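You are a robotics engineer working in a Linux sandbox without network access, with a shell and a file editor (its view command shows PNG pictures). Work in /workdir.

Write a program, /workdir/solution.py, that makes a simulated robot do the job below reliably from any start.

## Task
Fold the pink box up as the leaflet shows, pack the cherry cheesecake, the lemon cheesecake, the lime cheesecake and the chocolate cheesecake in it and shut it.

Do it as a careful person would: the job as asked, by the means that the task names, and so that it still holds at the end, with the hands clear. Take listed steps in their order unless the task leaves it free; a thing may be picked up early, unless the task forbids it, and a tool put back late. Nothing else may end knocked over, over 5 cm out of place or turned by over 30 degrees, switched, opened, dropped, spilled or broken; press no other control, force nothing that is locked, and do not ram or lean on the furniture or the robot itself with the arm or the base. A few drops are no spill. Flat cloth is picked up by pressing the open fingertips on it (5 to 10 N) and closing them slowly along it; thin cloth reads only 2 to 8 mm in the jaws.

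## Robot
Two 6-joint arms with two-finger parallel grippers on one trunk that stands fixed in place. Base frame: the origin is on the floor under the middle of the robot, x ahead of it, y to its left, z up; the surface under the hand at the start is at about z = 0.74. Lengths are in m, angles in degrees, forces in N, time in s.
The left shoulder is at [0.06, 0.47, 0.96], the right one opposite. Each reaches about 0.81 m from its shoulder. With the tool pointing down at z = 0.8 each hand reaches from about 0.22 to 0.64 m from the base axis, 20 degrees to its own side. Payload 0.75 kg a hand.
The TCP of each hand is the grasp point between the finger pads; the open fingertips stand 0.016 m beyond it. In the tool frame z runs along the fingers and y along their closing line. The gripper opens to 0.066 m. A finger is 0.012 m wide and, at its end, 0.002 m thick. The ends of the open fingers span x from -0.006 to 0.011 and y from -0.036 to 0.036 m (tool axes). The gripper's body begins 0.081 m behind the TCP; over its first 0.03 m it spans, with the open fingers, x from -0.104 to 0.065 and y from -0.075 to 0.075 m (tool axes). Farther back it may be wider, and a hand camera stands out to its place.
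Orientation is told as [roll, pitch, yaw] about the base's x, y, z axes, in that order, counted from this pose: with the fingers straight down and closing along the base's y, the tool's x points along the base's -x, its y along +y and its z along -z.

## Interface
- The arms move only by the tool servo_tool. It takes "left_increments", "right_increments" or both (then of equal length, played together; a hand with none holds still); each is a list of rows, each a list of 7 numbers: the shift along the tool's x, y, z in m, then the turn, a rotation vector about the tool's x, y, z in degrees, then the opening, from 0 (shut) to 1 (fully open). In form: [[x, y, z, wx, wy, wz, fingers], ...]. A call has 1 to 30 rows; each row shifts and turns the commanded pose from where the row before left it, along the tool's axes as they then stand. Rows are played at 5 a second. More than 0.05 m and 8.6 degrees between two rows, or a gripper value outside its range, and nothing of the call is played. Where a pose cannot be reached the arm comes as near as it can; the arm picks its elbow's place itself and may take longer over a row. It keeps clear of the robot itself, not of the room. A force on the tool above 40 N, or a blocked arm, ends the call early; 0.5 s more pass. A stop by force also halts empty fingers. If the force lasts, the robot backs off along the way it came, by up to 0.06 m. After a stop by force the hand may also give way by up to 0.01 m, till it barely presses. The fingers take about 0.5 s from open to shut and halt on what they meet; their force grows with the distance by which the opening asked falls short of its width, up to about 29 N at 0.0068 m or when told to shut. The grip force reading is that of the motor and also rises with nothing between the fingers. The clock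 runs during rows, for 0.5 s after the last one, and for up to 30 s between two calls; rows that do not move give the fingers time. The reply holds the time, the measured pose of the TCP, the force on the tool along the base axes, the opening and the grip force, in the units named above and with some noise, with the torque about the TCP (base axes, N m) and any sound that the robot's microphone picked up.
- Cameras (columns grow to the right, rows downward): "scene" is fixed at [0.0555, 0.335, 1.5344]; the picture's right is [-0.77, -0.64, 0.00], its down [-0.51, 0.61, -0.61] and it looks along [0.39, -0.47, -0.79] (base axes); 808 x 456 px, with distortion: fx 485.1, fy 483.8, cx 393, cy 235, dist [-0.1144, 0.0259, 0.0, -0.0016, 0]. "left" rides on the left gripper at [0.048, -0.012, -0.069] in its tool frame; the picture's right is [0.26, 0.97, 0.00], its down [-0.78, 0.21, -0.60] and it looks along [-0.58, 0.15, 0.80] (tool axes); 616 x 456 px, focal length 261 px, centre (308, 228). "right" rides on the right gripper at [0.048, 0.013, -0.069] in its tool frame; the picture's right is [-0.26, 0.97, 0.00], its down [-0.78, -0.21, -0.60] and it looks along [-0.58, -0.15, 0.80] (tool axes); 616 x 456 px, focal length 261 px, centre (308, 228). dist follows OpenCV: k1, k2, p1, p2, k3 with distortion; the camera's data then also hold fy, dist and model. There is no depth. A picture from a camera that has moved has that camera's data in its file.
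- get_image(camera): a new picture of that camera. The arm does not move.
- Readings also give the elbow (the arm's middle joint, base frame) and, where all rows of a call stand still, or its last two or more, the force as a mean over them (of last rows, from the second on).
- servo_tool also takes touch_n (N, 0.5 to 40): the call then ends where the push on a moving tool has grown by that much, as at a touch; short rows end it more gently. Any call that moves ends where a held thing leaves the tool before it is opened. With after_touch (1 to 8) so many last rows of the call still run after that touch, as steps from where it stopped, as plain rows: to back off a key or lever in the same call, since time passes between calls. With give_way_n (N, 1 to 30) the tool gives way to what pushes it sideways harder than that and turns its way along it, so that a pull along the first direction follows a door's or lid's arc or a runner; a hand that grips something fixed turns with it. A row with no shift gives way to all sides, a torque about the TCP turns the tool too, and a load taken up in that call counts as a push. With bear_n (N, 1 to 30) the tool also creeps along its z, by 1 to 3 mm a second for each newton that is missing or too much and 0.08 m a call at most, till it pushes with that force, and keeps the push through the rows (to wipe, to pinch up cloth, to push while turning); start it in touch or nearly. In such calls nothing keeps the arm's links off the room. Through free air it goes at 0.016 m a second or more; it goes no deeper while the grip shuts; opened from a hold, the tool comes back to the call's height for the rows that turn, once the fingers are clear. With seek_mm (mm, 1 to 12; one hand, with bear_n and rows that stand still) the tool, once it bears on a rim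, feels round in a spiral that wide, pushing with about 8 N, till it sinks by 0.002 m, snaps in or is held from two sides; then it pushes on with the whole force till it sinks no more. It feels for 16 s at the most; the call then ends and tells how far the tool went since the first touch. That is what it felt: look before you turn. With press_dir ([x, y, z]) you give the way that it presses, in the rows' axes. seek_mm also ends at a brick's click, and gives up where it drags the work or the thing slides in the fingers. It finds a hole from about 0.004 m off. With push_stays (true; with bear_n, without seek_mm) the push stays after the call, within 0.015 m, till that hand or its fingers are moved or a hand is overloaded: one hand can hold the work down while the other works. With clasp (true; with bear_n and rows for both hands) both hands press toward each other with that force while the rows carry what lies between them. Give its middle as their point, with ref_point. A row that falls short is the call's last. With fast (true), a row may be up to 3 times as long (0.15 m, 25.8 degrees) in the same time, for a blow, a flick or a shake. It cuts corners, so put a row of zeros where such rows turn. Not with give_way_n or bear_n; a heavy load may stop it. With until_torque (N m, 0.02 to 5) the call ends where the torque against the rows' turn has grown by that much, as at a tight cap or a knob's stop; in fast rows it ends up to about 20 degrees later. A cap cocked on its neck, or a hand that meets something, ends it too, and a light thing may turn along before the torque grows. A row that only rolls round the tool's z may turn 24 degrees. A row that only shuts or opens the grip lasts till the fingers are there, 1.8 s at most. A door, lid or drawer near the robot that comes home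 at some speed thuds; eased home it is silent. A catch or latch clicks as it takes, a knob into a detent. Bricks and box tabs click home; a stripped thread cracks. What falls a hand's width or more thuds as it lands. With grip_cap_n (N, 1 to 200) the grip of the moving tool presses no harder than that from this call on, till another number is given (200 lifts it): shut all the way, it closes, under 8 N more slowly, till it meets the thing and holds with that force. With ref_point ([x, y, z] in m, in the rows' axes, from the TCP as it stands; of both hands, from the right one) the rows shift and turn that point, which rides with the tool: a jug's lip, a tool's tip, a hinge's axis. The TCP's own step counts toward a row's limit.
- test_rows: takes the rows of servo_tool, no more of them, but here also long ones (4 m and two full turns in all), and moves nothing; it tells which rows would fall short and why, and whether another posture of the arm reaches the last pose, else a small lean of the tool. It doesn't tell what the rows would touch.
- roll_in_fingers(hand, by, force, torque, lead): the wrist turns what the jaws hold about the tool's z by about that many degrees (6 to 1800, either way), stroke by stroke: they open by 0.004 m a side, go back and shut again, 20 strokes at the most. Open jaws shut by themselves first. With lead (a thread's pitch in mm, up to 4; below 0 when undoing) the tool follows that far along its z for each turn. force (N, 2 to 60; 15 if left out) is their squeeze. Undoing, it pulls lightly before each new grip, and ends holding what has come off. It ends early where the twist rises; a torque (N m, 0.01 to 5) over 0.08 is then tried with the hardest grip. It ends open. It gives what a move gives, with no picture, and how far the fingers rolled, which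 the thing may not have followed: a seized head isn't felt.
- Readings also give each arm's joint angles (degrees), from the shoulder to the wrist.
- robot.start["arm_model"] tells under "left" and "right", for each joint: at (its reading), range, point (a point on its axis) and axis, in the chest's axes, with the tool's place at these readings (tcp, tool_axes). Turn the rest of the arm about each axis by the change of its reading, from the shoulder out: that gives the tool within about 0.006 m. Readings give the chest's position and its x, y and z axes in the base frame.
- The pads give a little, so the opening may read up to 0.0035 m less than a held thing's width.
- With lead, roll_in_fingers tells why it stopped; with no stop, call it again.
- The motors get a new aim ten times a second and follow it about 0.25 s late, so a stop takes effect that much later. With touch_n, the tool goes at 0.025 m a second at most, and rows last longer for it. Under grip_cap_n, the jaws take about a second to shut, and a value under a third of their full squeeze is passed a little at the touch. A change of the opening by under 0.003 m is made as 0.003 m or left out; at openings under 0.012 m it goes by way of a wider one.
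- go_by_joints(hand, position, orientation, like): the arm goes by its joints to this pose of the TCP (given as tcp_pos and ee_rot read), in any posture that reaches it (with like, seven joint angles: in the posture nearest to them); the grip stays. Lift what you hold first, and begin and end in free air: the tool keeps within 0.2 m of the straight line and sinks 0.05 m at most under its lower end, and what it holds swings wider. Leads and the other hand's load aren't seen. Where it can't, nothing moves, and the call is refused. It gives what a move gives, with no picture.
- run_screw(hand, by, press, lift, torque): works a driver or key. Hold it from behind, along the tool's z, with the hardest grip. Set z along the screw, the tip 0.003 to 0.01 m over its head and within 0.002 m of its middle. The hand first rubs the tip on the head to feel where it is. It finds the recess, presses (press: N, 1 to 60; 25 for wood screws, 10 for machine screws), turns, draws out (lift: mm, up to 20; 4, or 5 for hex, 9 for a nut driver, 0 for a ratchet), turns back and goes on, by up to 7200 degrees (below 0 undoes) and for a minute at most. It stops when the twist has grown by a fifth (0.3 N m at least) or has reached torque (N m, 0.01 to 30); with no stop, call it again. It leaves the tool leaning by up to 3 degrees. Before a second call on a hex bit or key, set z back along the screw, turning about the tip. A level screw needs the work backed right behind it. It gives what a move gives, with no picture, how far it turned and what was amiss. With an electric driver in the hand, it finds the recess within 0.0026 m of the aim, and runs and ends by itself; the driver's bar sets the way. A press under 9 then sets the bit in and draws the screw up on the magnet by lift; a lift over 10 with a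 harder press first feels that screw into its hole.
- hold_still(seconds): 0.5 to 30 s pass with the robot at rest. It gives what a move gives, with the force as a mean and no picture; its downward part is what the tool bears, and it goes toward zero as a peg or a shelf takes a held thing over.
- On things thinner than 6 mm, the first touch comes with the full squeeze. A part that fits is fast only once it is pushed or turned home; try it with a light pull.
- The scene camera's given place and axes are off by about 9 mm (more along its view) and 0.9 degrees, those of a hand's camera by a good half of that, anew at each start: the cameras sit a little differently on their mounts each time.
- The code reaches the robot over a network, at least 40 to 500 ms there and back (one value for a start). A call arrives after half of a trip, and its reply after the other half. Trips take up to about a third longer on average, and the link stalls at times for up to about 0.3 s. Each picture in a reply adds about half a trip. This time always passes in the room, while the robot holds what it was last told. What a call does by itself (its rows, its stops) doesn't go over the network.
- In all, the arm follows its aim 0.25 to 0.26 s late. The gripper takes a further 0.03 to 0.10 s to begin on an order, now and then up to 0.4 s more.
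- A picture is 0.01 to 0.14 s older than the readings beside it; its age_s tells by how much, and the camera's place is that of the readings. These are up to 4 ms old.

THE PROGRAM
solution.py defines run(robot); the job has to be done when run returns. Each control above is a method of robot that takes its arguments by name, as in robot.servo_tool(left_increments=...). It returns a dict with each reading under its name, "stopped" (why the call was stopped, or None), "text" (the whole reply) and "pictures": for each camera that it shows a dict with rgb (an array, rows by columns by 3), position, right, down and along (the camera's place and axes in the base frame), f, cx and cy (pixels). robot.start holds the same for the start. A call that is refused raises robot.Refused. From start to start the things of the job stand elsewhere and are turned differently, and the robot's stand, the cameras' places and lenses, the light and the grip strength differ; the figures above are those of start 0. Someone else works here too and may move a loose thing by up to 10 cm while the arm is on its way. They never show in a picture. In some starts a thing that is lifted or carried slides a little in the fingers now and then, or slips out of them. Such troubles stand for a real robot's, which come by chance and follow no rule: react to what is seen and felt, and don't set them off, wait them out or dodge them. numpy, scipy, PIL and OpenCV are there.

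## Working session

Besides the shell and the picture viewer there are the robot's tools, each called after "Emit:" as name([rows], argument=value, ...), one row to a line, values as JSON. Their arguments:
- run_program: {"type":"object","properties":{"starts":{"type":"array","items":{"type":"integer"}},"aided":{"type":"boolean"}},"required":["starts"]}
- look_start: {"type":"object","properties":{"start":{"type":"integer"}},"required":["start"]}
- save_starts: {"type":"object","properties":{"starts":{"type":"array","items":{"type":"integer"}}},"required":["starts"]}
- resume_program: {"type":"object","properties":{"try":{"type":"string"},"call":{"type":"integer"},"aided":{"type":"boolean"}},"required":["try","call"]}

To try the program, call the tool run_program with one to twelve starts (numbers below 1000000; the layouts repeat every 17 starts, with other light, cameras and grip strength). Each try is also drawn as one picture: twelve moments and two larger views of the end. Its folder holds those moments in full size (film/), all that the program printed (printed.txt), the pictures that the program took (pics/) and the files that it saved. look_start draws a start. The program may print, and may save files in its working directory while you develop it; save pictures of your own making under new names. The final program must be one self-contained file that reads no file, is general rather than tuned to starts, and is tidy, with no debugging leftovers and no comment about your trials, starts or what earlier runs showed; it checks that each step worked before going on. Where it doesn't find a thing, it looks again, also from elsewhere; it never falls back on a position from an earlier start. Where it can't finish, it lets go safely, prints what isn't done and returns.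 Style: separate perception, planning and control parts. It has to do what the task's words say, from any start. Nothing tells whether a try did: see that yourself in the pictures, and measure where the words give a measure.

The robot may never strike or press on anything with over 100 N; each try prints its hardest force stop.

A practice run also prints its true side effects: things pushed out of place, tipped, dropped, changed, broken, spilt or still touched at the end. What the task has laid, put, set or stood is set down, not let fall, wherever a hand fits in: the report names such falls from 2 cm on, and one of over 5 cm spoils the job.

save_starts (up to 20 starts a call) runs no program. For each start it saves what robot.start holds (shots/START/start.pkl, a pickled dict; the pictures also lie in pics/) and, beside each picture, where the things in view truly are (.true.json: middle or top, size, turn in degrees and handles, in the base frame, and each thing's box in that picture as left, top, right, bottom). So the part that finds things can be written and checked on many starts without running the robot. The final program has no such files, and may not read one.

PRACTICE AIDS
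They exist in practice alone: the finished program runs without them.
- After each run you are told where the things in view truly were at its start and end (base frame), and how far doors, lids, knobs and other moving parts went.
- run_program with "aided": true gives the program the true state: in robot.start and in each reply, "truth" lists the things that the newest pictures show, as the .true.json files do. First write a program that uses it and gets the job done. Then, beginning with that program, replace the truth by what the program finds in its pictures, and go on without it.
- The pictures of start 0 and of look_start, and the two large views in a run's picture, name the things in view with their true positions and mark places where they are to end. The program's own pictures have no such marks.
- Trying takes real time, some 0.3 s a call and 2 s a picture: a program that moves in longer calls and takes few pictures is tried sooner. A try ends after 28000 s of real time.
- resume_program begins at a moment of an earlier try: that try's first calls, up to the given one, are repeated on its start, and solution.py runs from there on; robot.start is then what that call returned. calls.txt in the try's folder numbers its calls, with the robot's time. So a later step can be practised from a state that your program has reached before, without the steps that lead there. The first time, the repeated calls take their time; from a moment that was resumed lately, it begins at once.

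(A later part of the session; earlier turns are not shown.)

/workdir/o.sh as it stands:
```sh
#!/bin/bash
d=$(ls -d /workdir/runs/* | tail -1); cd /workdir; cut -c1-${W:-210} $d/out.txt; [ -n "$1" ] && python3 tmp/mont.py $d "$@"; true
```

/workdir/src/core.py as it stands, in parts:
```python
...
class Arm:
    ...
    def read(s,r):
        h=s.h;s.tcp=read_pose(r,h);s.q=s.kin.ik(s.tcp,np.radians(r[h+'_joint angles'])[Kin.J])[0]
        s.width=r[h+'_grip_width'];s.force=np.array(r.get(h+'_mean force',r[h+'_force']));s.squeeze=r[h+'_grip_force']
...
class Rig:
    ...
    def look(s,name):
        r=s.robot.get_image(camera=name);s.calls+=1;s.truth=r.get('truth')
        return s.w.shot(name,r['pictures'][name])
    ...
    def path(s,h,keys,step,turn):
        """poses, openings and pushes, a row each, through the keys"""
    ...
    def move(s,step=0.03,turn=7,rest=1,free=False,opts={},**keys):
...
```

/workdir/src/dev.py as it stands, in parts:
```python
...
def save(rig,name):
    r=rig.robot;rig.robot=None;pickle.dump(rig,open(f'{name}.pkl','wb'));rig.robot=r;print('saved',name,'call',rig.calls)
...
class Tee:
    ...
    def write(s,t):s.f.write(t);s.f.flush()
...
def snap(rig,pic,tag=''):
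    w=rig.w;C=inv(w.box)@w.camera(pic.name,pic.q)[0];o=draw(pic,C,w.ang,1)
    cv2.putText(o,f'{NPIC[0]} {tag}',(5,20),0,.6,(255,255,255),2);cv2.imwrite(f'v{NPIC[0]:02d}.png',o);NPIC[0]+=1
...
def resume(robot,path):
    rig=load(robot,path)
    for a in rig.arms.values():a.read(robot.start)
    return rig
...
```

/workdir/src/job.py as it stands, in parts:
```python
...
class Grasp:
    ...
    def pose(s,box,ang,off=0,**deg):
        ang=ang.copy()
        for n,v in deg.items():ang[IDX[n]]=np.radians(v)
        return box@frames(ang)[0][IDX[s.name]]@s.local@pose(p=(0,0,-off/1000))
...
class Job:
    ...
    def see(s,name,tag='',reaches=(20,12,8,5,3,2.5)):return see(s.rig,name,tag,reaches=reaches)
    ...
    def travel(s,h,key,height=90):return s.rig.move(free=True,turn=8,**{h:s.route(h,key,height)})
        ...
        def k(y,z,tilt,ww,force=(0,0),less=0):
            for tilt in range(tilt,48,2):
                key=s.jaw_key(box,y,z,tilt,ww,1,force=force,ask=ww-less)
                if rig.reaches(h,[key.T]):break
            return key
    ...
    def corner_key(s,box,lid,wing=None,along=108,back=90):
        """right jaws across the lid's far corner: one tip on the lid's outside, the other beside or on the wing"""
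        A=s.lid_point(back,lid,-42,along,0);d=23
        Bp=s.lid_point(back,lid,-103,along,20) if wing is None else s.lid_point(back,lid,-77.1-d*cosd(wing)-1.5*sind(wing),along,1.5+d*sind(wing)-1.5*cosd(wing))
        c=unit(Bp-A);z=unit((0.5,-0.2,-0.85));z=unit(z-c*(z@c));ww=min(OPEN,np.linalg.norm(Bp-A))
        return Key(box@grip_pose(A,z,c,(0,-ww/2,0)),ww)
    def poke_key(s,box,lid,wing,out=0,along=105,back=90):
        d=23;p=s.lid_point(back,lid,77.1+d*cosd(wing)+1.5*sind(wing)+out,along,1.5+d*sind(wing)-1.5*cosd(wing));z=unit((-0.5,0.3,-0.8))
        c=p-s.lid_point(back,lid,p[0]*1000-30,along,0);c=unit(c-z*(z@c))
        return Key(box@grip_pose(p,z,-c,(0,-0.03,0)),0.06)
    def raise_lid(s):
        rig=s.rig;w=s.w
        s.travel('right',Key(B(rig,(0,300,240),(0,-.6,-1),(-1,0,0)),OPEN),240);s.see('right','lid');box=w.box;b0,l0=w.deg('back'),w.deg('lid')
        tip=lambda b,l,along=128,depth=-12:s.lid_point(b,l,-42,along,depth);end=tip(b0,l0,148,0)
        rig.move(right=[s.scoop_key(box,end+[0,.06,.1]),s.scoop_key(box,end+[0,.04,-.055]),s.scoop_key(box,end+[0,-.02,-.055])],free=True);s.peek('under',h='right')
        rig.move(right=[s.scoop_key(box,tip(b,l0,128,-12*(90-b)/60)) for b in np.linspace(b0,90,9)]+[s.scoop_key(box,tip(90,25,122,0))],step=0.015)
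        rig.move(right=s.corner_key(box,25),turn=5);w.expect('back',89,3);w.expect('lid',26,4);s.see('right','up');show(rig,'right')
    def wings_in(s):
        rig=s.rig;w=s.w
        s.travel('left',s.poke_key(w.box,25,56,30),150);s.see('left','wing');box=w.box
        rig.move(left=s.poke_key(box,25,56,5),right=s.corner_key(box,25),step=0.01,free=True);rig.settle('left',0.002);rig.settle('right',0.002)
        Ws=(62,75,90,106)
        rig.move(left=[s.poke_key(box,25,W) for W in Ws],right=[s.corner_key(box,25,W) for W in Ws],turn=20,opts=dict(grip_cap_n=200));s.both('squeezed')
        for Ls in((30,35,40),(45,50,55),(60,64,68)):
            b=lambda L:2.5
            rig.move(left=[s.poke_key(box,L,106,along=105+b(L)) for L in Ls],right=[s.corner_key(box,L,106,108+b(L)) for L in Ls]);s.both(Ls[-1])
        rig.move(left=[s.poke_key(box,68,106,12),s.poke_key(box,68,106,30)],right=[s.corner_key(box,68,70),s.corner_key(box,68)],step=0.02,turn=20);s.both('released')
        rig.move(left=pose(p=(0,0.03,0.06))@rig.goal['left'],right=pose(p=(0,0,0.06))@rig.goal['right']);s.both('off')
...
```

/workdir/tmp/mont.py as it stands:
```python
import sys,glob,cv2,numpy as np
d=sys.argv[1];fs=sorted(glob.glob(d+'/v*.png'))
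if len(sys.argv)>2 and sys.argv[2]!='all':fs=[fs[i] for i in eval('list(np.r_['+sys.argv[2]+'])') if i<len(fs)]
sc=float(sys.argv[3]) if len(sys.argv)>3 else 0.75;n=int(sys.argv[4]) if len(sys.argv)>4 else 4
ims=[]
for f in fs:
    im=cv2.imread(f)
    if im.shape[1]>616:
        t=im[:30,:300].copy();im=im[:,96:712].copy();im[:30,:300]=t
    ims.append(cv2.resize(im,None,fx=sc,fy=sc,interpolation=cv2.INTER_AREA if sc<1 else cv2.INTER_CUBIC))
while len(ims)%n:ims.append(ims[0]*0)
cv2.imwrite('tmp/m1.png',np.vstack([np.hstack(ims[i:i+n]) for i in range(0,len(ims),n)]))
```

```bash
cd /workdir; sed -i "s/left=\[s.poke_key(box,68,106,12),s.poke_key(box,68,106,30)\]/left=[s.poke_key(box,68,106,9),s.poke_key(box,68,106,17)]/" src/job.py; cat > solution.py <<'E'
import sys;sys.path.insert(0,'/workdir/src')
from job import *
def run(robot):
    rig=resume(robot,'/workdir/runs/037_start4/packed.pkl');w=rig.w;j=Job(rig);h='left'
    rig.move(left=Key(pose(p=(0,0.10,0.08))@rig.goal['left'],0.06),opts=dict(grip_cap_n=200))
    j.raise_lid();save(rig,'lidup');j.wings_in();save(rig,'wingsin');snap(rig,rig.look('scene'))
E
```

```text
(no output)
```

Emit:
resume_program(try="037_start4", call=407, aided=true)

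```text
start 4: the program crashed; ended at 774 s after 20 calls; force stops 0; side effects: cake box front is still touched; cake box lid is still touched; cake box left dust is still touched; cake box flap is still touched; picture: runs/038_start4/film.png
truly, at the start (base frame, m): pink box middle [0.416, -0.178, 0.741], turned -168.0 degrees; cherry cheesecake middle [0.618, 0.057, 0.762], turned 82.0 degrees; pink box inside top [0.417, -0.18, 0.743], turned -168.0 degrees; lemon cheesecake middle [0.539, 0.069, 0.762], turned 132.0 degrees; lime cheesecake middle [0.459, 0.08, 0.762], turned -178.0 degrees; chocolate cheesecake middle [0.38, 0.091, 0.762], turned -128.0 degrees; pink box right side middle [0.313, -0.2, 0.741], turned to -0.0 degrees (shut 90.0, open 0.0); pink box inner wall middle [0.383, -0.022, 0.741], turned to 0.0 degrees (shut 90.0, open 0.0); pink box right back ear middle [0.334, -0.301, 0.741], turned to 0.0 degrees (shut 90.0, open 0.0); cake board middle [0.499, 0.074, 0.745], turned 82.0 degrees; pink box back wall middle [0.438, -0.279, 0.741], turned to -0.0 degrees (shut 90.0, open 0.0); pink box wall top middle [0.389, -0.049, 0.741], turned to -0.0 degrees (shut 90.0, open 0.0); pink box right front ear middle [0.291, -0.097, 0.741], turned to -0.0 degrees (shut 90.0, open 0.0); pink box front wall middle [0.395, -0.076, 0.741], turned to -0.0 degrees (shut 90.0, open 0.0); pink box left side middle [0.52, -0.156, 0.741], turned to -0.0 degrees (shut 90.0, open 0.0); pink box right lid wing middle [0.365, -0.399, 0.741], turned to 0.0 degrees (shut 90.0, open 0.0)
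truly, at the end (base frame, m): pink box middle [0.288, -0.058, 0.747], turned -137.0 degrees; cherry cheesecake middle [0.335, -0.063, 0.758], turned 70.0 degrees; pink box inside top [0.29, -0.059, 0.748], turned -137.0 degrees; lemon cheesecake middle [0.288, -0.102, 0.763], turned 123.0 degrees; lime cheesecake middle [0.298, -0.018, 0.758], turned -179.0 degrees; chocolate cheesecake middle [0.252, -0.06, 0.763], turned -128.0 degrees; pink box left lid wing middle [0.386, -0.023, 0.859], turned to 55.8 degrees (shut 90.0, open 0.0); pink box right lid wing middle [0.258, -0.143, 0.871], turned to 51.2 degrees (shut 90.0, open 0.0); pink box lid middle [0.333, -0.094, 0.866], turned to 16.9 degrees (shut 90.0, open 0.0); pink box lid flap middle [0.309, -0.06, 0.944], turned to 52.4 degrees (shut 90.0, open 0.0); pink box left back ear middle [0.381, -0.075, 0.768], turned to 90.0 degrees (shut 90.0, open 0.0); pink box back wall middle [0.343, -0.114, 0.772], turned to 90.5 degrees (shut 90.0, open 0.0); pink box right side middle [0.229, -0.112, 0.777], turned to 88.5 degrees (shut 90.0, open 0.0); pink box left side middle [0.35, -0.001, 0.766], turned to 88.7 degrees (shut 90.0, open 0.0); pink box right back ear middle [0.301, -0.149, 0.776], turned to 90.0 degrees (shut 90.0, open 0.0); pink box wall top middle [0.239, 0.0, 0.797], turned to 74.9 degrees (shut 90.0, open 0.0)
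truly, parts that move: pink box right side turns from 90 (shut) to 0 (open) degrees: -0 at the start, -0 to 88.7 on the way, 88.5 at the end; pink box inner wall turns from 90 (shut) to 0 (open) degrees: 0 at the start, 0 to 104 on the way, 104 at the end; pink box right back ear turns from 90 (shut) to 0 (open) degrees: 0 at the start, 0 to 90 on the way, 90 at the end; pink box back wall turns from 90 (shut) to 0 (open) degrees: -0 at the start, -0 to 90.5 on the way, 90.5 at the end; pink box wall top turns from 90 (shut) to 0 (open) degrees: -0 at the start, -0 to 76.3 on the way, 74.9 at the end; pink box right front ear turns from 90 (shut) to 0 (open) degrees: -0 at the start, -0 to -0 on the way, -0 at the end; pink box front wall turns from 90 (shut) to 0 (open) degrees: -0 at the start, -0 to 89.7 on the way, 89.6 at the end; pink box left side turns from 90 (shut) to 0 (open) degrees: -0 at the start, -0 to 88.7 on the way, 88.7 at the end
Traceback (most recent call last):
  File "solution.py", line 6, in run
    j.raise_lid();save(rig,'lidup');j.wings_in();save(rig,'wingsin');snap(rig,rig.look('scene'))
                                    ~~~~~~~~~~^^
  File "/workdir/src/job.py", line 270, in wings_in
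    rig.move(left=[s.poke_key(box,L,106,along=105+b(L)) for L in Ls],right=[s.corner_key(box,L,106,108+b(L)) for L in Ls]);s.both(Ls[-1])
    ~~~~~~~~^^^^^^^^^^^^^^^^^^^^^^^^^^^^^^^^^^^^^^^^^^^^^^^^^^^^^^^^^^^^^^^^^^^^^^^^^^^^^^^^^^^^^^^^^^^^^^^^^^^^^^^^^^^^^^
  File "/workdir/src/core.py", line 223, in move
    q0={h:s.arms[h].q.copy() for h in keys};R={h:s.rows(h,s.path(h,k if isinstance(k,list) else [k],step,turn)) for h,k in keys.items()}
                                                 ~~~~~~^^^^^^^^^^^^^^^^^^^^^^^^^^^^^^^^^^^^^^^^^^^^^^^^^^^^^^^^
  File "/workdir/src/core.py", line 215, in rows
    for T,g,push in path:Q.append(s.joints(h,T,Q[-1]))
                                  ~~~~~~~~^^^^^^^^^^^
  File "/workdir/src/core.py", line 180, in joints
    if err>2e-3:raise Unreachable(f'{h} cannot reach {T[:3,3].round(3)} {err:.3f}')
                ^^^^^^^^^^^^^^^^^^^^^^^^^^^^^^^^^^^^^^^^^^^^^^^^^^^^^^^^^^^^^^^^^^^
core.Unreachable: right cannot reach [ 0.4 -0.   0.9] 0.078
```

```bash
cd /workdir; ./o.sh all 0.6 4
```

```text
0 lid r 65/75 E(333 -100 180) sR89 sL89 bR89 bL89 fR90 fL90 wR55 wL55 F90 T75 I104 B27 L10 P45 | T(338 -97 181) sR88 sL89 bR90 wR56 wL56 F90 T75 I104 L10 P46
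  under r tip [-79 219 58] err [-4 -4 3] F [-4 -0 -2] w 66.0 sq 0
     T(338 -97 181) sR88 bL89 wR56 wL56 F90 T75 I104 B26 L10 P46
2 up r 70/106 E(334 -99 180) sR89 sL89 bR89 bL90 fR90 fL90 wR55 wL55 F90 T75 I104 B91 L25 P45 | T(338 -97 181) sL89 bL90 wR56 wL56 F90 T75 I104 B90 L26 P46
   r tip [-70 29 144] err [2 3 -1] F [5 4 -0] w 66.0 sq 0
saved lidup call 415
  cheat pose
3 wing l 25/64 E(309 -74 202) sR89 sL89 bR89 bL90 fR90 fL90 wR55 wL55 F90 T75 I104 B81 L17 P45 | T(315 -77 203) sR88 sL89 bR90 bL89 wR56 wL56 T75 I104 B82 L18 P46
  squeezed l tip [82 30 161] err [29 1 7] F [15 14 1] w 58.8 sq 0
  squeezed r tip [-68 30 145] err [-11 6 0] F [-7 3 -1] w 42.3 sq 7
  cheat pose
     T(288 -55 221 tilt 2) sR88 sL89 bR90 bL89 wR51 wL56 T75 B86 L14 P44
  40 l tip [79 8 155] err [32 -8 18] F [19 3 6] w 58.9 sq 0
  40 r tip [-64 65 128] err [-7 18 -1] F [-3 8 1] w 41.9 sq 7
     T(288 -58 223 tilt 4) sR88 sL89 bR90 bL90 wR51 wL56 T75 B90 L17 P52
```

View /workdir/tmp/m1.png

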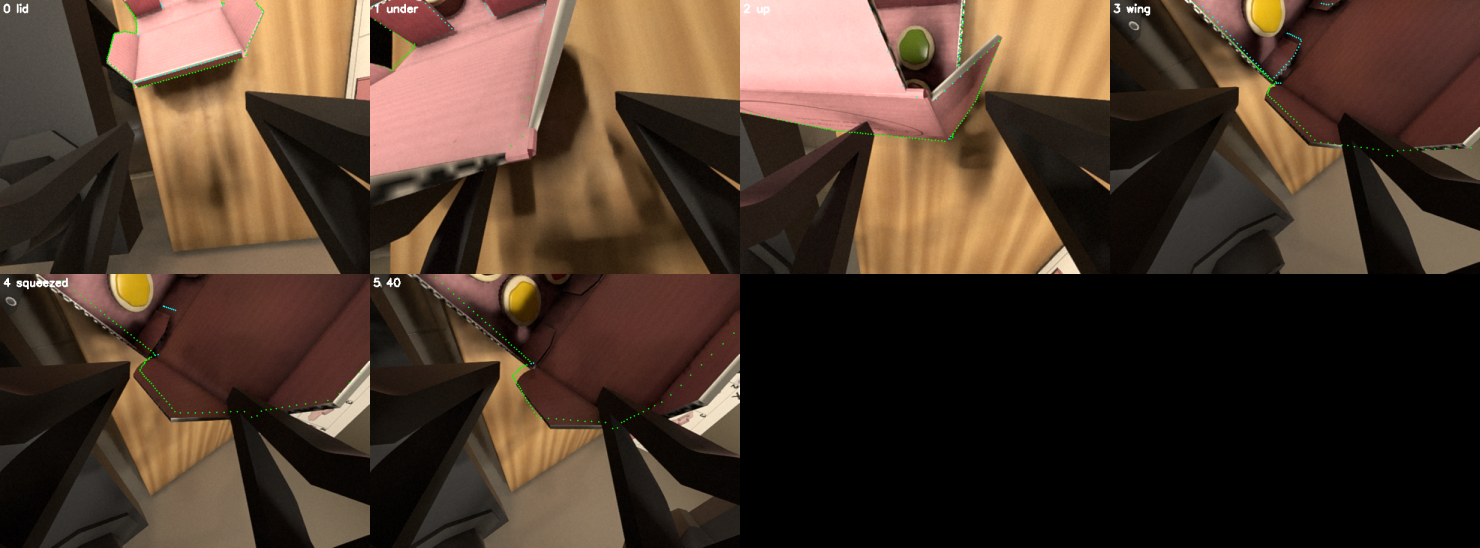

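```bash
cd /workdir; python3 - <<'E'
s=open('/workdir/src/job.py').read()
s=s.replace("s.travel('left',s.poke_key(w.box,25,56,30),150);s.see('left','wing');box=w.box","k=s.poke_key(w.box,25,56,14);s.travel('left',Key(k.T@pose(p=(0,0,-0.05)),k.width),240);s.see('left','wing');box=w.box")
s=s.replace("rig.move(left=s.poke_key(box,25,56,5),right=s.corner_key(box,25),step=0.01,free=True)","rig.move(left=[s.poke_key(box,25,56,12),s.poke_key(box,25,56,6)],right=s.corner_key(box,25),step=0.012,free=True)")
open('/workdir/src/job.py','w').write(s)
E
cat > solution.py <<'E'
import sys;sys.path.insert(0,'/workdir/src')
from job import *
def run(robot):
    rig=resume(robot,'/workdir/runs/038_start4/lidup.pkl');w=rig.w;j=Job(rig);h='left'
    j.wings_in();save(rig,'wingsin');snap(rig,rig.look('scene'))
E
```

```text
(no output)
```

Emit:
resume_program(try="038_start4", call=415, aided=true)

```text
start 4: the program ran to its end; ended at 780 s after 25 calls; force stops 0; side effects: cake box flap is still touched; picture: runs/039_start4/film.png
truly, at the start (base frame, m): pink box middle [0.416, -0.178, 0.741], turned -168.0 degrees; cherry cheesecake middle [0.618, 0.057, 0.762], turned 82.0 degrees; pink box inside top [0.417, -0.18, 0.743], turned -168.0 degrees; lemon cheesecake middle [0.539, 0.069, 0.762], turned 132.0 degrees; lime cheesecake middle [0.459, 0.08, 0.762], turned -178.0 degrees; chocolate cheesecake middle [0.38, 0.091, 0.762], turned -128.0 degrees; pink box right side middle [0.313, -0.2, 0.741], turned to -0.0 degrees (shut 90.0, open 0.0); pink box inner wall middle [0.383, -0.022, 0.741], turned to 0.0 degrees (shut 90.0, open 0.0); pink box right back ear middle [0.334, -0.301, 0.741], turned to 0.0 degrees (shut 90.0, open 0.0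); cake board middle [0.499, 0.074, 0.745], turned 82.0 degrees; pink box back wall middle [0.438, -0.279, 0.741], turned to -0.0 degrees (shut 90.0, open 0.0); pink box wall top middle [0.389, -0.049, 0.741], turned to -0.0 degrees (shut 90.0, open 0.0); pink box right front ear middle [0.291, -0.097, 0.741], turned to -0.0 degrees (shut 90.0, open 0.0); pink box front wall middle [0.395, -0.076, 0.741], turned to -0.0 degrees (shut 90.0, open 0.0); pink box left side middle [0.52, -0.156, 0.741], turned to -0.0 degrees (shut 90.0, open 0.0); pink box right lid wing middle [0.365, -0.399, 0.741], turned to 0.0 degrees (shut 90.0, open 0.0)
truly, at the end (base frame, m): pink box middle [0.352, -0.044, 0.741], turned -174.0 degrees; cherry cheesecake middle [0.385, -0.076, 0.755], turned 34.0 degrees; pink box inside top [0.352, -0.046, 0.743], turned -174.0 degrees; lemon cheesecake middle [0.324, -0.081, 0.755], turned 89.0 degrees; lime cheesecake middle [0.38, -0.016, 0.755], turned 145.0 degrees; chocolate cheesecake middle [0.318, -0.026, 0.755], turned -163.0 degrees; pink box left lid wing middle [0.45, -0.073, 0.845], turned to 22.1 degrees (shut 90.0, open 0.0); pink box lid middle [0.358, -0.091, 0.847], turned to 53.7 degrees (shut 90.0, open 0.0); pink box right lid wing middle [0.264, -0.092, 0.844], turned to 29.6 degrees (shut 90.0, open 0.0); pink box lid flap middle [0.35, -0.027, 0.908], turned to 45.3 degrees (shut 90.0, open 0.0); pink box left back ear middle [0.415, -0.114, 0.767], turned to 88.9 degrees (shut 90.0, open 0.0); pink box right side middle [0.271, -0.053, 0.766], turned to 88.5 degrees (shut 90.0, open 0.0); pink box left side middle [0.434, -0.035, 0.766], turned to 88.4 degrees (shut 90.0, open 0.0); pink box back wall middle [0.362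, -0.129, 0.765], turned to 74.0 degrees (shut 90.0, open 0.0); pink box wall top middle [0.344, 0.031, 0.791], turned to 74.9 degrees (shut 90.0, open 0.0); pink box right back ear middle [0.306, -0.125, 0.767], turned to 89.9 degrees (shut 90.0, open 0.0)
truly, parts that move: pink box right side turns from 90 (shut) to 0 (open) degrees: -0 at the start, -0 to 88.5 on the way, 88.5 at the end; pink box inner wall turns from 90 (shut) to 0 (open) degrees: 0 at the start, 0 to 104 on the way, 104 at the end; pink box right back ear turns from 90 (shut) to 0 (open) degrees: 0 at the start, 0 to 102.2 on the way, 89.9 at the end; pink box back wall turns from 90 (shut) to 0 (open) degrees: -0 at the start, -0 to 91 on the way, 74 at the end; pink box wall top turns from 90 (shut) to 0 (open) degrees: -0 at the start, -0 to 74.9 on the way, 74.9 at the end; pink box right front ear turns from 90 (shut) to 0 (open) degrees: -0 at the start, -0 to -0 on the way, -0 at the end; pink box front wall turns from 90 (shut) to 0 (open) degrees: -0 at the start, -0 to 89.7 on the way, 89.7 at the end; pink box left side turns from 90 (shut) to 0 (open) degrees: -0 at the start, -0 to 88.7 on the way, 88.4 at the end
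```

```bash
cd /workdir; ./o.sh all 0.6 4
```

```text
0 wing l 64/88 E(334 -99 180) sR89 sL89 bR89 bL90 fR90 fL90 wR55 wL55 F90 T75 I104 B90 L25 P46 | T(338 -96 181) sR88 sL89 bL90 wR56 wL56 T75 I104 B90 L26 P46
  squeezed l tip [56 30 153] err [3 1 -1] F [2 -8 0] w 60.2 sq 0
  squeezed r tip [-59 26 142] err [-1 2 -2] F [7 6 -0] w 38.4 sq 0
  cheat pose
     T(335 -54 179) sR88 sL89 bR90 bL90 wR56 wL56 T75 B90 L19 P46
  40 l tip [51 52 140] err [-1 0 4] F [-2 10 -2] w 60.2 sq 0
  40 r tip [-55 44 128] err [1 -0 -1] F [7 7 1] w 38.1 sq 0
     T(335 -47 180) sR88 sL89 bR90 bL90 wR56 wL56 T75 B90 L33 P45
  55 l tip [50 35 118] err [-1 1 7] F [-3 9 1] w 60.1 sq 0
  55 r tip [-55 26 108] err [1 -0 2] F [7 8 4] w 37.7 sq 0
  cheat pose
     T(335 -40 183) sR88 sL89 bR90 bL90 wR51 wL51 T75 B91 L47 P45
  68 l tip [50 35 91] err [-2 0 4] F [1 2 3] w 59.9 sq 0
  68 r tip [-51 32 84] err [3 -3 2] F [7 5 4] w 38.1 sq 0
     T(335 -40 183) sR88 sL88 wR12 wL12 F90 T75 I104 B91 L71 P45
  released l tip [68 36 92] err [-1 -0 5] F [-1 6 -2] w 60.1 sq 0
  released r tip [-67 37 82] err [2 -1 -2] F [-6 -5 -1] w 64.1 sq 0
  cheat pose
     T(353 -45 187) sR88 sL88 wR16 wL16 F90 T75 I104 B90 L68 P45
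  off l tip [86 -7 150] err [1 -1 4] F [-1 8 -2] w 60.2 sq 0
  off r tip [-46 36 144] err [4 0 0] F [-1 -1 -2] w 64.2 sq 0
     T(352 -44 186) sR88 sL88 bR90 bL89 wR30 wL22 T75 B74 L54 P45
saved wingsin call 439
```

View /workdir/tmp/m1.png

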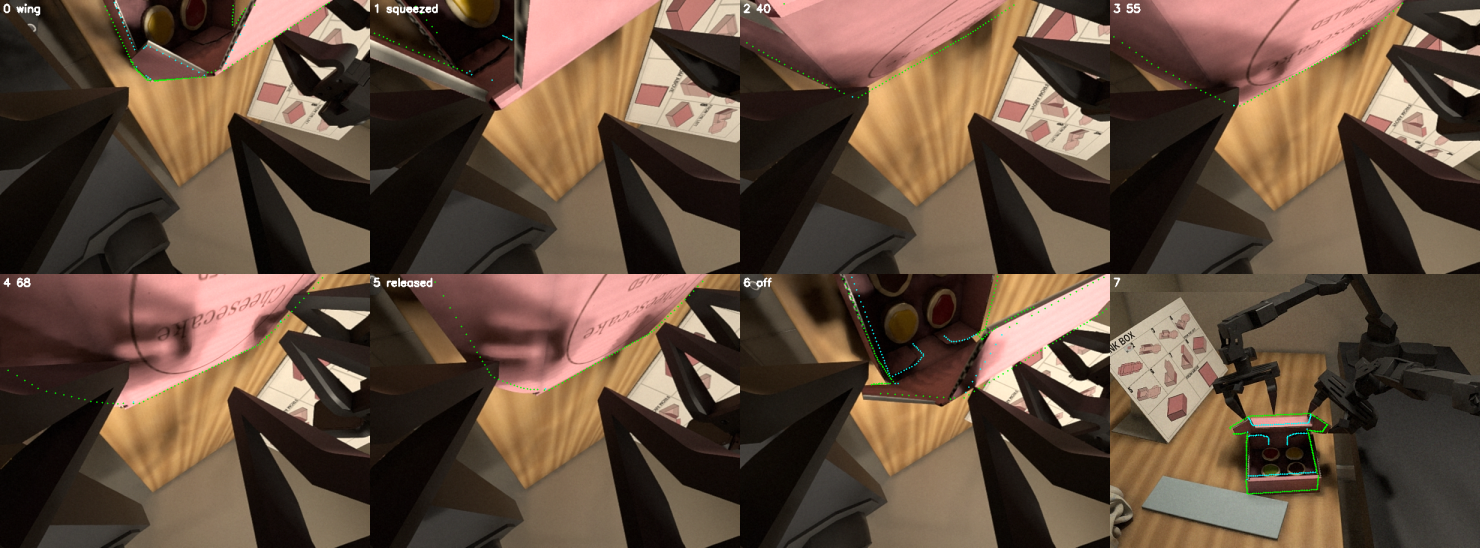

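```bash
cd /workdir; ls; ls src; wc -l src/*.py; cat solution.py; cat o.sh
```

```text
o.sh
pics
runs
shots
solution.py
src
start0
tmp
__pycache__
base.py
boxmodel.py
cakes.py
core.py
dev.py
exp1.py
job.py
   39 src/base.py
  145 src/boxmodel.py
   55 src/cakes.py
  273 src/core.py
   49 src/dev.py
   25 src/exp1.py
  279 src/job.py
  865 total
import sys;sys.path.insert(0,'/workdir/src')
from job import *
def run(robot):
    rig=resume(robot,'/workdir/runs/038_start4/lidup.pkl');w=rig.w;j=Job(rig);h='left'
    j.wings_in();save(rig,'wingsin');snap(rig,rig.look('scene'))
#!/bin/bash
d=$(ls -d /workdir/runs/* | tail -1); cd /workdir; cut -c1-${W:-210} $d/out.txt; [ -n "$1" ] && python3 tmp/mont.py $d "$@"; true
```

```bash
cd /workdir; cat src/base.py src/boxmodel.py
```

```text
import numpy as np, pickle, cv2, os, time
from scipy.spatial.transform import Rotation as Rot
DOWN=np.diag([-1.,1.,-1.])
sind=lambda a:np.sin(np.radians(a));cosd=lambda a:np.cos(np.radians(a));tand=lambda a:np.tan(np.radians(a))
def rot(v): return Rot.from_rotvec(v).as_matrix()
def rotvec(R): return Rot.from_matrix(R).as_rotvec()
def rpy2R(rpy): return Rot.from_euler('xyz',rpy,degrees=True).as_matrix()@DOWN
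def pose(R=np.eye(3),p=(0,0,0)):
    T=np.eye(4);T[:3,:3]=R;T[:3,3]=p;return T
def inv(T): return pose(T[:3,:3].T,-T[:3,:3].T@T[:3,3])
def read_pose(r,h): return pose(rpy2R(r[h+'_ee_rot']),r[h+'_tcp_pos'])
def cam_pose(c):
    R=np.array([c['right'],c['down'],c['along']]).T
    u,_,v=np.linalg.svd(R); return pose(u@v,c['position'])
class Kin:
    J=[0,1,3,4,5,6]
    def __init__(s,st,h):
        m=st['arm_model'][h];C=pose(np.array(st['chest axes']).T,st['chest position'])
        C=pose(np.eye(3),[0,0,0.96])
        s.q0=np.radians(m['at'])[s.J];s.lim=np.radians(m['range'])[s.J]
        s.pt=np.array(m['point'])[s.J]+C[:3,3];s.ax=np.array(m['axis'])[s.J];s.ax/=np.linalg.norm(s.ax,axis=1)[:,None]
        u,_,v=np.linalg.svd(np.array(m['tool_axes']).T)
        s.T0=C@pose(u@v,m['tcp'])
    def fk(s,q,jac=False):
        T=np.eye(4);A=[];P=[]
        for a,p,d in zip(s.ax,s.pt,q-s.q0):
            A.append(T[:3,:3]@a);P.append(T[:3,:3]@p+T[:3,3]);R=cv2.Rodrigues(a*d)[0];T=T@pose(R,p-R@p)
        T=T@s.T0
        if not jac:return T
        A=np.array(A);P=np.array(P)
        return T,np.vstack([np.cross(A,T[:3,3]-P).T,A.T]),P
    def ik(s,T,q):
        q=q.copy()
        for _ in range(60):
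            F,J,_p=s.fk(q,True);e=np.r_[T[:3,3]-F[:3,3],cv2.Rodrigues(T[:3,:3]@F[:3,:3].T)[0].ravel()]
            if np.abs(e).max()<1e-6:break
            d=np.linalg.solve(J.T@J+1e-6*np.eye(6),J.T@e);q+=d*min(1,0.3/np.abs(d).max())
            q=np.clip(q,s.lim[:,0],s.lim[:,1])
        return q,np.abs(e).max()
from base import *
CARD=0.003
def _mirror(half): return half+[(-x,y) for x,y in half[::-1]]
def _panels():
    """name -> (parent, hinge point, hinge axis, convex pieces), flat, in mm"""
    P={'base':(None,(0,0),(0,0,0),[_mirror([(81.5,-79),(81.5,79)])]),
       'front':('base',(0,-79),(-1,0,0),[_mirror([(83,-128.3),(83,-79)])]),
       'top':('front',(0,-128.3),(-1,0,0),[_mirror([(79.5,-134.8),(79.5,-128.3)])]),
       'inner':('top',(0,-134.8),(-1,0,0),[_mirror([(76.5,-182.5),(79.5,-134.8)])]+
                [[(s*29,-182.5),(s*30,-185.7),(s*60,-185.7),(s*61,-182.5)] for s in(1,-1)]),
       'back':('base',(0,79),(1,0,0),[_mirror([(81.5,79),(81.5,128.3)])]),
       'lid':('back',(0,128.3),(1,0,0),[_mirror([(77.1,128.3),(77.1,276.2)])]),
       'flap':('lid',(0,276.2),(1,0,0),[_mirror([(72,276.2),(60.5,317)])])}
    for s,n in((1,'R'),(-1,'L')):
        f=lambda q:[[(s*x,y) for x,y in q]]
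        P['side'+n]=('base',(s*81.5,0),(0,-s,0),f([(81.5,-75.75),(130.7,-75.75),(130.7,75.75),(81.5,75.75)]))
        P['fear'+n]=('side'+n,(0,-75.75),(-1,0,0),f([(85,-75.75),(85,-135.5),(119,-135.5),(129,-116),(129,-75.75)]))
        P['bear'+n]=('side'+n,(0,75.75),(1,0,0),f([(85,75.75),(129,75.75),(129,114),(119,133),(85,133)]))
        P['wing'+n]=('lid',(s*77.1,0),(0,-s,0),f([(77.1,135.5),(85,137),(92,142),(103,154),(117.5,181),(117.5,254),(77.1,269.5)]))
    return P
PANELS=_panels();NAMES=list(PANELS);IDX={n:i for i,n in enumerate(NAMES)}
SLOTS=[[(s*26.5,-75),(s*63,-75),(s*63,-70),(s*26.5,-70)] for s in(1,-1)]
def _ccw(q):
    q=np.array(q,float)/1000
    return q if np.sum(q[:,0]*np.roll(q[:,1],-1)-q[:,1]*np.roll(q[:,0],-1))>0 else q[::-1]
def _chain(n): return [] if PANELS[n][0] is None else _chain(PANELS[n][0])+[IDX[n]]
MOVES=np.array([[j in _chain(n) for j in range(len(NAMES))] for n in NAMES],float)
def build():
    global PIECES,EDGE
    PIECES=[];rows=[]
    for i,n in enumerate(NAMES):
        for q,hole in [(q,False) for q in PANELS[n][3]]+[(q,True) for q in SLOTS if n=='base']:
            q=_ccw(q);d=np.roll(q,-1,0)-q;L=np.linalg.norm(d,axis=1);d/=L[:,None];out=np.c_[d[:,1],-d[:,0],0*L]
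            if not hole:
                PIECES.append((i,np.vstack([out,[0,0,1],[0,0,-1]]),np.r_[np.sum(out[:,:2]*q,1),CARD,0],q))
            for a,e,l,o in zip(q,d,L,out):
                k=max(1,int(l/0.004))
                for t in (np.arange(k)+.5)/k*l:
                    for z,f in((0,-1),(CARD,1)): rows.append([i,*(a+e*t),z,*e,0,*(-o if hole else o),f,hole])
    EDGE=np.array(rows)
build()
def frames(ang):
    """pose of every panel (flat coordinates -> box frame); ang in radians, ordered as NAMES"""
    F=[np.eye(4)];H=[(np.zeros(3),np.zeros(3))]
    for n,a in zip(NAMES[1:],ang[1:]):
        par,p,ax,_=PANELS[n];p=np.array([p[0]/1000,p[1]/1000,CARD/2]);ax=np.array(ax,float)
        R=cv2.Rodrigues(ax*a)[0];G=F[IDX[par]]
        F.append(G@pose(R,p-R@p));H.append((G[:3,:3]@p+G[:3,3],G[:3,:3]@ax))
    return np.array(F),np.array(H)
def angles(**deg):
    a=np.zeros(len(NAMES))
    for k,v in deg.items():a[IDX[k]]=np.radians(v)
    return a
def cast(F,eye,dirs):
    """depth factor and panel of the first hit of each ray (inf, -1 for none)"""
    best=np.full(len(dirs),np.inf);who=np.full(len(dirs),-1)
    for i,N,c,_ in PIECES:
        Nw=N@F[i,:3,:3].T;gap=c-Nw@(eye-F[i,:3,3]);den=dirs@Nw.T
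        den[np.abs(den)<1e-12]=1e-12;t=gap/den
        lo=np.where(den<0,t,0).max(1);hi=np.where(den>0,t,np.inf).min(1)
        hit=(lo<hi)&(lo<best);best[hit]=lo[hit];who[hit]=i
    return best,who
class Picture:
    def __init__(s,c):
        s.rgb=np.asarray(c['rgb'],np.float32);s.given=cam_pose(c);s.h,s.w=s.rgb.shape[:2]
        s.f=np.array([c['f'],c.get('fy',c['f'])]);s.c=np.array([c['cx'],c['cy']])-0.5
        s.dist=np.array(c['dist'],float) if c.get('dist') is not None else None
        s.soft=cv2.GaussianBlur(s.rgb,(0,0),0.7)
        b=cv2.GaussianBlur(s.rgb,(0,0),1.0);L=np.log(b+4)
        s.pink=L[...,0]+L[...,2]-2*L[...,1];s.lum=b[...,0]
    def pixel(s,X):
        x=X[...,:2]/np.maximum(X[...,2:],1e-3)
        if s.dist is not None:
            k1,k2,p1,p2,k3=s.dist;r=np.minimum(np.sum(x*x,-1),2.0);a,b=x[...,0],x[...,1]
            x=x*(1+k1*r+k2*r*r+k3*r**3)[...,None]+np.stack([2*p1*a*b+p2*(r+2*a*a),p1*(r+2*b*b)+2*p2*a*b],-1)
        return x*s.f+s.c
    def ray(s,uv):
        x=(np.asarray(uv,float)-s.c)/s.f
        if s.dist is not None: x=cv2.undistortPoints(x.reshape(-1,1,2),np.eye(3),s.dist).reshape(x.shape)
        return np.concatenate([x,np.ones(x.shape[:-1]+(1,))],-1)
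    def at(s,img,uv):
        m=uv.reshape(len(uv),-1,2).astype(np.float32)
        o=cv2.remap(img,m[...,0],m[...,1],cv2.INTER_LINEAR,borderMode=cv2.BORDER_REPLICATE)
        return o.reshape(uv.shape[:-1]+img.shape[2:])
    def inside(s,uv,m=2): return (uv[...,0]>m)&(uv[...,1]>m)&(uv[...,0]<s.w-1-m)&(uv[...,1]<s.h-1-m)
def contours(pic,C,ang):
    """visible outline points of the card as seen by a camera at C (box frame)"""
    F,H=frames(ang);k=EDGE[:,0].astype(int);R=F[k,:3,:3];eye=C[:3,3]
    X=np.einsum('nij,nj->ni',R,EDGE[:,1:4])+F[k,:3,3];E=np.einsum('nij,nj->ni',R,EDGE[:,4:7])
    O=np.einsum('nij,nj->ni',R,EDGE[:,7:10]);N=R[:,:,2]*EDGE[:,10:11];V=eye-X
    keep=np.sum(N*V,1)>0
    Xc=-V@C[:3,:3];uv=pic.pixel(Xc);keep&=(Xc[:,2]>0.03)&pic.inside(uv,4)&(np.abs(Xc[:,:2]).max(1)<1.3*Xc[:,2])
    X,E,O,N,V,k,Xc,uv,hole=(a[keep] for a in(X,E,O,N,V,k,Xc,uv,EDGE[:,11]>0))
    m=np.cross(V,E);m/=np.linalg.norm(m,axis=1)[:,None]+1e-12;m*=np.sign(np.sum(m*O,1))[:,None]
    t=pic.pixel(Xc+1e-4*E@C[:3,:3])-uv;tl=np.linalg.norm(t,axis=1)+1e-12;n=np.c_[t[:,1],-t[:,0]]/tl[:,None]
    gain=np.sum(n*(pic.pixel(Xc+1e-4*m@C[:3,:3])-uv),1)/1e-4;n*=np.sign(gain)[:,None];gain=np.abs(gain)+1e-6
    rim=np.clip(-np.sum(m*N,1),0,1)*CARD*gain
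    d=np.vstack([-V,-V+m*((1.0+rim)/gain)[:,None],-V+m*((3.0+rim)/gain)[:,None]]);dep,who=cast(F,eye,d);dep=dep.reshape(3,-1);who=who.reshape(3,-1)
    dist=np.linalg.norm(V,axis=1);clear=(1-dep[0])*dist<0.0007
    outer=(who[1]<0)&(who[2]<0)|hole&(who[2]==0)&(gain>900)
    step=~outer&~hole&((np.minimum(dep[1],dep[2])-1)*dist>0.006)&(who[1]>=0)&(who[2]>=0)
    ok=clear&(outer|step)&(tl*gain**-1/1e-4>0.25)
    return dict(X=X[ok],m=m[ok],n=n[ok],uv=uv[ok],gain=gain[ok],k=k[ok],outer=outer[ok],H=H,dist=dist[ok])
def search(pic,c,reach,level):
    """offset (px) of the picture's edge from each outline point, and its weight"""
    s=np.arange(-reach-3,reach+3.01,0.5);uv=c['uv'][:,None]+s[None,:,None]*c['n'][:,None]
    if not len(uv):return np.zeros(0),np.zeros(0)
    pk=pic.at(pic.pink,uv);lum=pic.at(pic.lum,uv);col=pic.at(pic.soft,uv);good=pic.inside(uv,1)&(lum>level[1])
    i=np.arange(6,len(s)-6);both=good[:,i-5]&good[:,i+5]&good[:,i]
    near=np.exp(-0.5*(s[i]/(reach*0.8))**2)
    drop=np.clip(pk[:,i-3]-pk[:,i+3],0,None)*(pk[:,i-5]>level[0])*(pk[:,i+5]<level[0]-0.08)*both
    g=np.log(lum+4);g2=np.log(col[...,0]+4);jump=np.abs(g2[:,i-2]-g2[:,i+2])*(pk[:,i-5]>level[0])*(pk[:,i+5]>level[0])*both
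    score=np.where(c['outer'][:,None],drop,jump);j=np.argmax(score*near,1);r=np.arange(len(j));best=score[r,j];j=j+6
    a,b=col[r,j-5],col[r,j+5];w=col[r[:,None],j[:,None]+np.arange(-5,6)]
    mix=np.einsum('nsc,nc->ns',w-b[:,None],a-b)/(np.sum((a-b)**2,1)[:,None]+1e-6)
    mix=np.clip(mix,0,1);off=s[j-5]+0.5*(mix.sum(1)-0.5)
    off=np.where(c['outer'],off,s[j])
    weight=np.where(c['outer'],best>0.12,0.5*(best>0.05))
    return off,weight
def levels(pic):
    """pinkness above which a pixel is card, and brightness below which it is the robot"""
    lit=pic.lum>0.3*np.percentile(pic.lum,90)
    v=pic.pink[lit];h,e=np.histogram(v,np.arange(0.2,0.56,0.02));peak=e[np.argmax(h)]+0.01
    card=lit&(np.abs(pic.pink-peak)<0.06)
    return peak-0.13,0.25*np.median(pic.lum[card]) if card.any() else 30
def refine(pic,C,ang,free=(),reaches=(12,8,5,3,2,2),prior=None):
    """camera pose in the box frame and fold angles that put the outline on the picture's edges"""
    C=C.copy();ang=ang.copy();level=levels(pic);fi=[IDX[n] for n in free];C0=C.copy();a0=ang.copy()
    W=np.diag(1/np.r_[[0.03]*3,[0.15]*3,[0.5]*len(fi)]**2)
    for reach in reaches:
        c=contours(pic,C,ang);off,w=search(pic,c,reach,level)
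        J=np.c_[-c['m'],-np.cross(c['X']-C[:3,3],c['m'])]
        for j in fi: J=np.c_[J,np.sum(np.cross(c['H'][j,1],c['X']-c['H'][j,0])*c['m'],1)*MOVES[c['k'],j]]
        J=J*c['gain'][:,None];d=np.zeros(J.shape[1]);now=np.r_[C[:3,3]-C0[:3,3],rotvec(C[:3,:3]@C0[:3,:3].T),(ang-a0)[fi]]
        for it in range(6):
            r=off-J@d;u=w/(1+(r/(reach/4*(2 if it==0 else 1)))**2)**2
            A=J.T@(J*u[:,None])+W;d=np.linalg.solve(A,J.T@(u*off)-W@now)
        C[:3,3]+=d[:3];C[:3,:3]=rot(d[3:6])@C[:3,:3];ang[fi]+=d[6:]
    r=off-J@d
    return C,ang,dict(c=c,r=r,w=w,n=int(np.sum((w>0)&(np.abs(r)<1))),of=len(r),rms=float(np.sqrt(np.mean(r[(w>0)&(np.abs(r)<1.5)]**2))),cov=np.linalg.inv(A))
def draw(pic,C,ang,z=2,fit=None):
    o=cv2.resize(np.clip(pic.rgb[...,::-1]*1.15,0,255).astype(np.uint8),None,fx=z,fy=z,interpolation=cv2.INTER_CUBIC)
    c=contours(pic,C,ang)
    for uv,ou in zip(c['uv'],c['outer']): cv2.circle(o,tuple(((uv+.5)*z-.5).round().astype(int)),1,(0,255,0) if ou else (255,255,0),-1)
    return o
```

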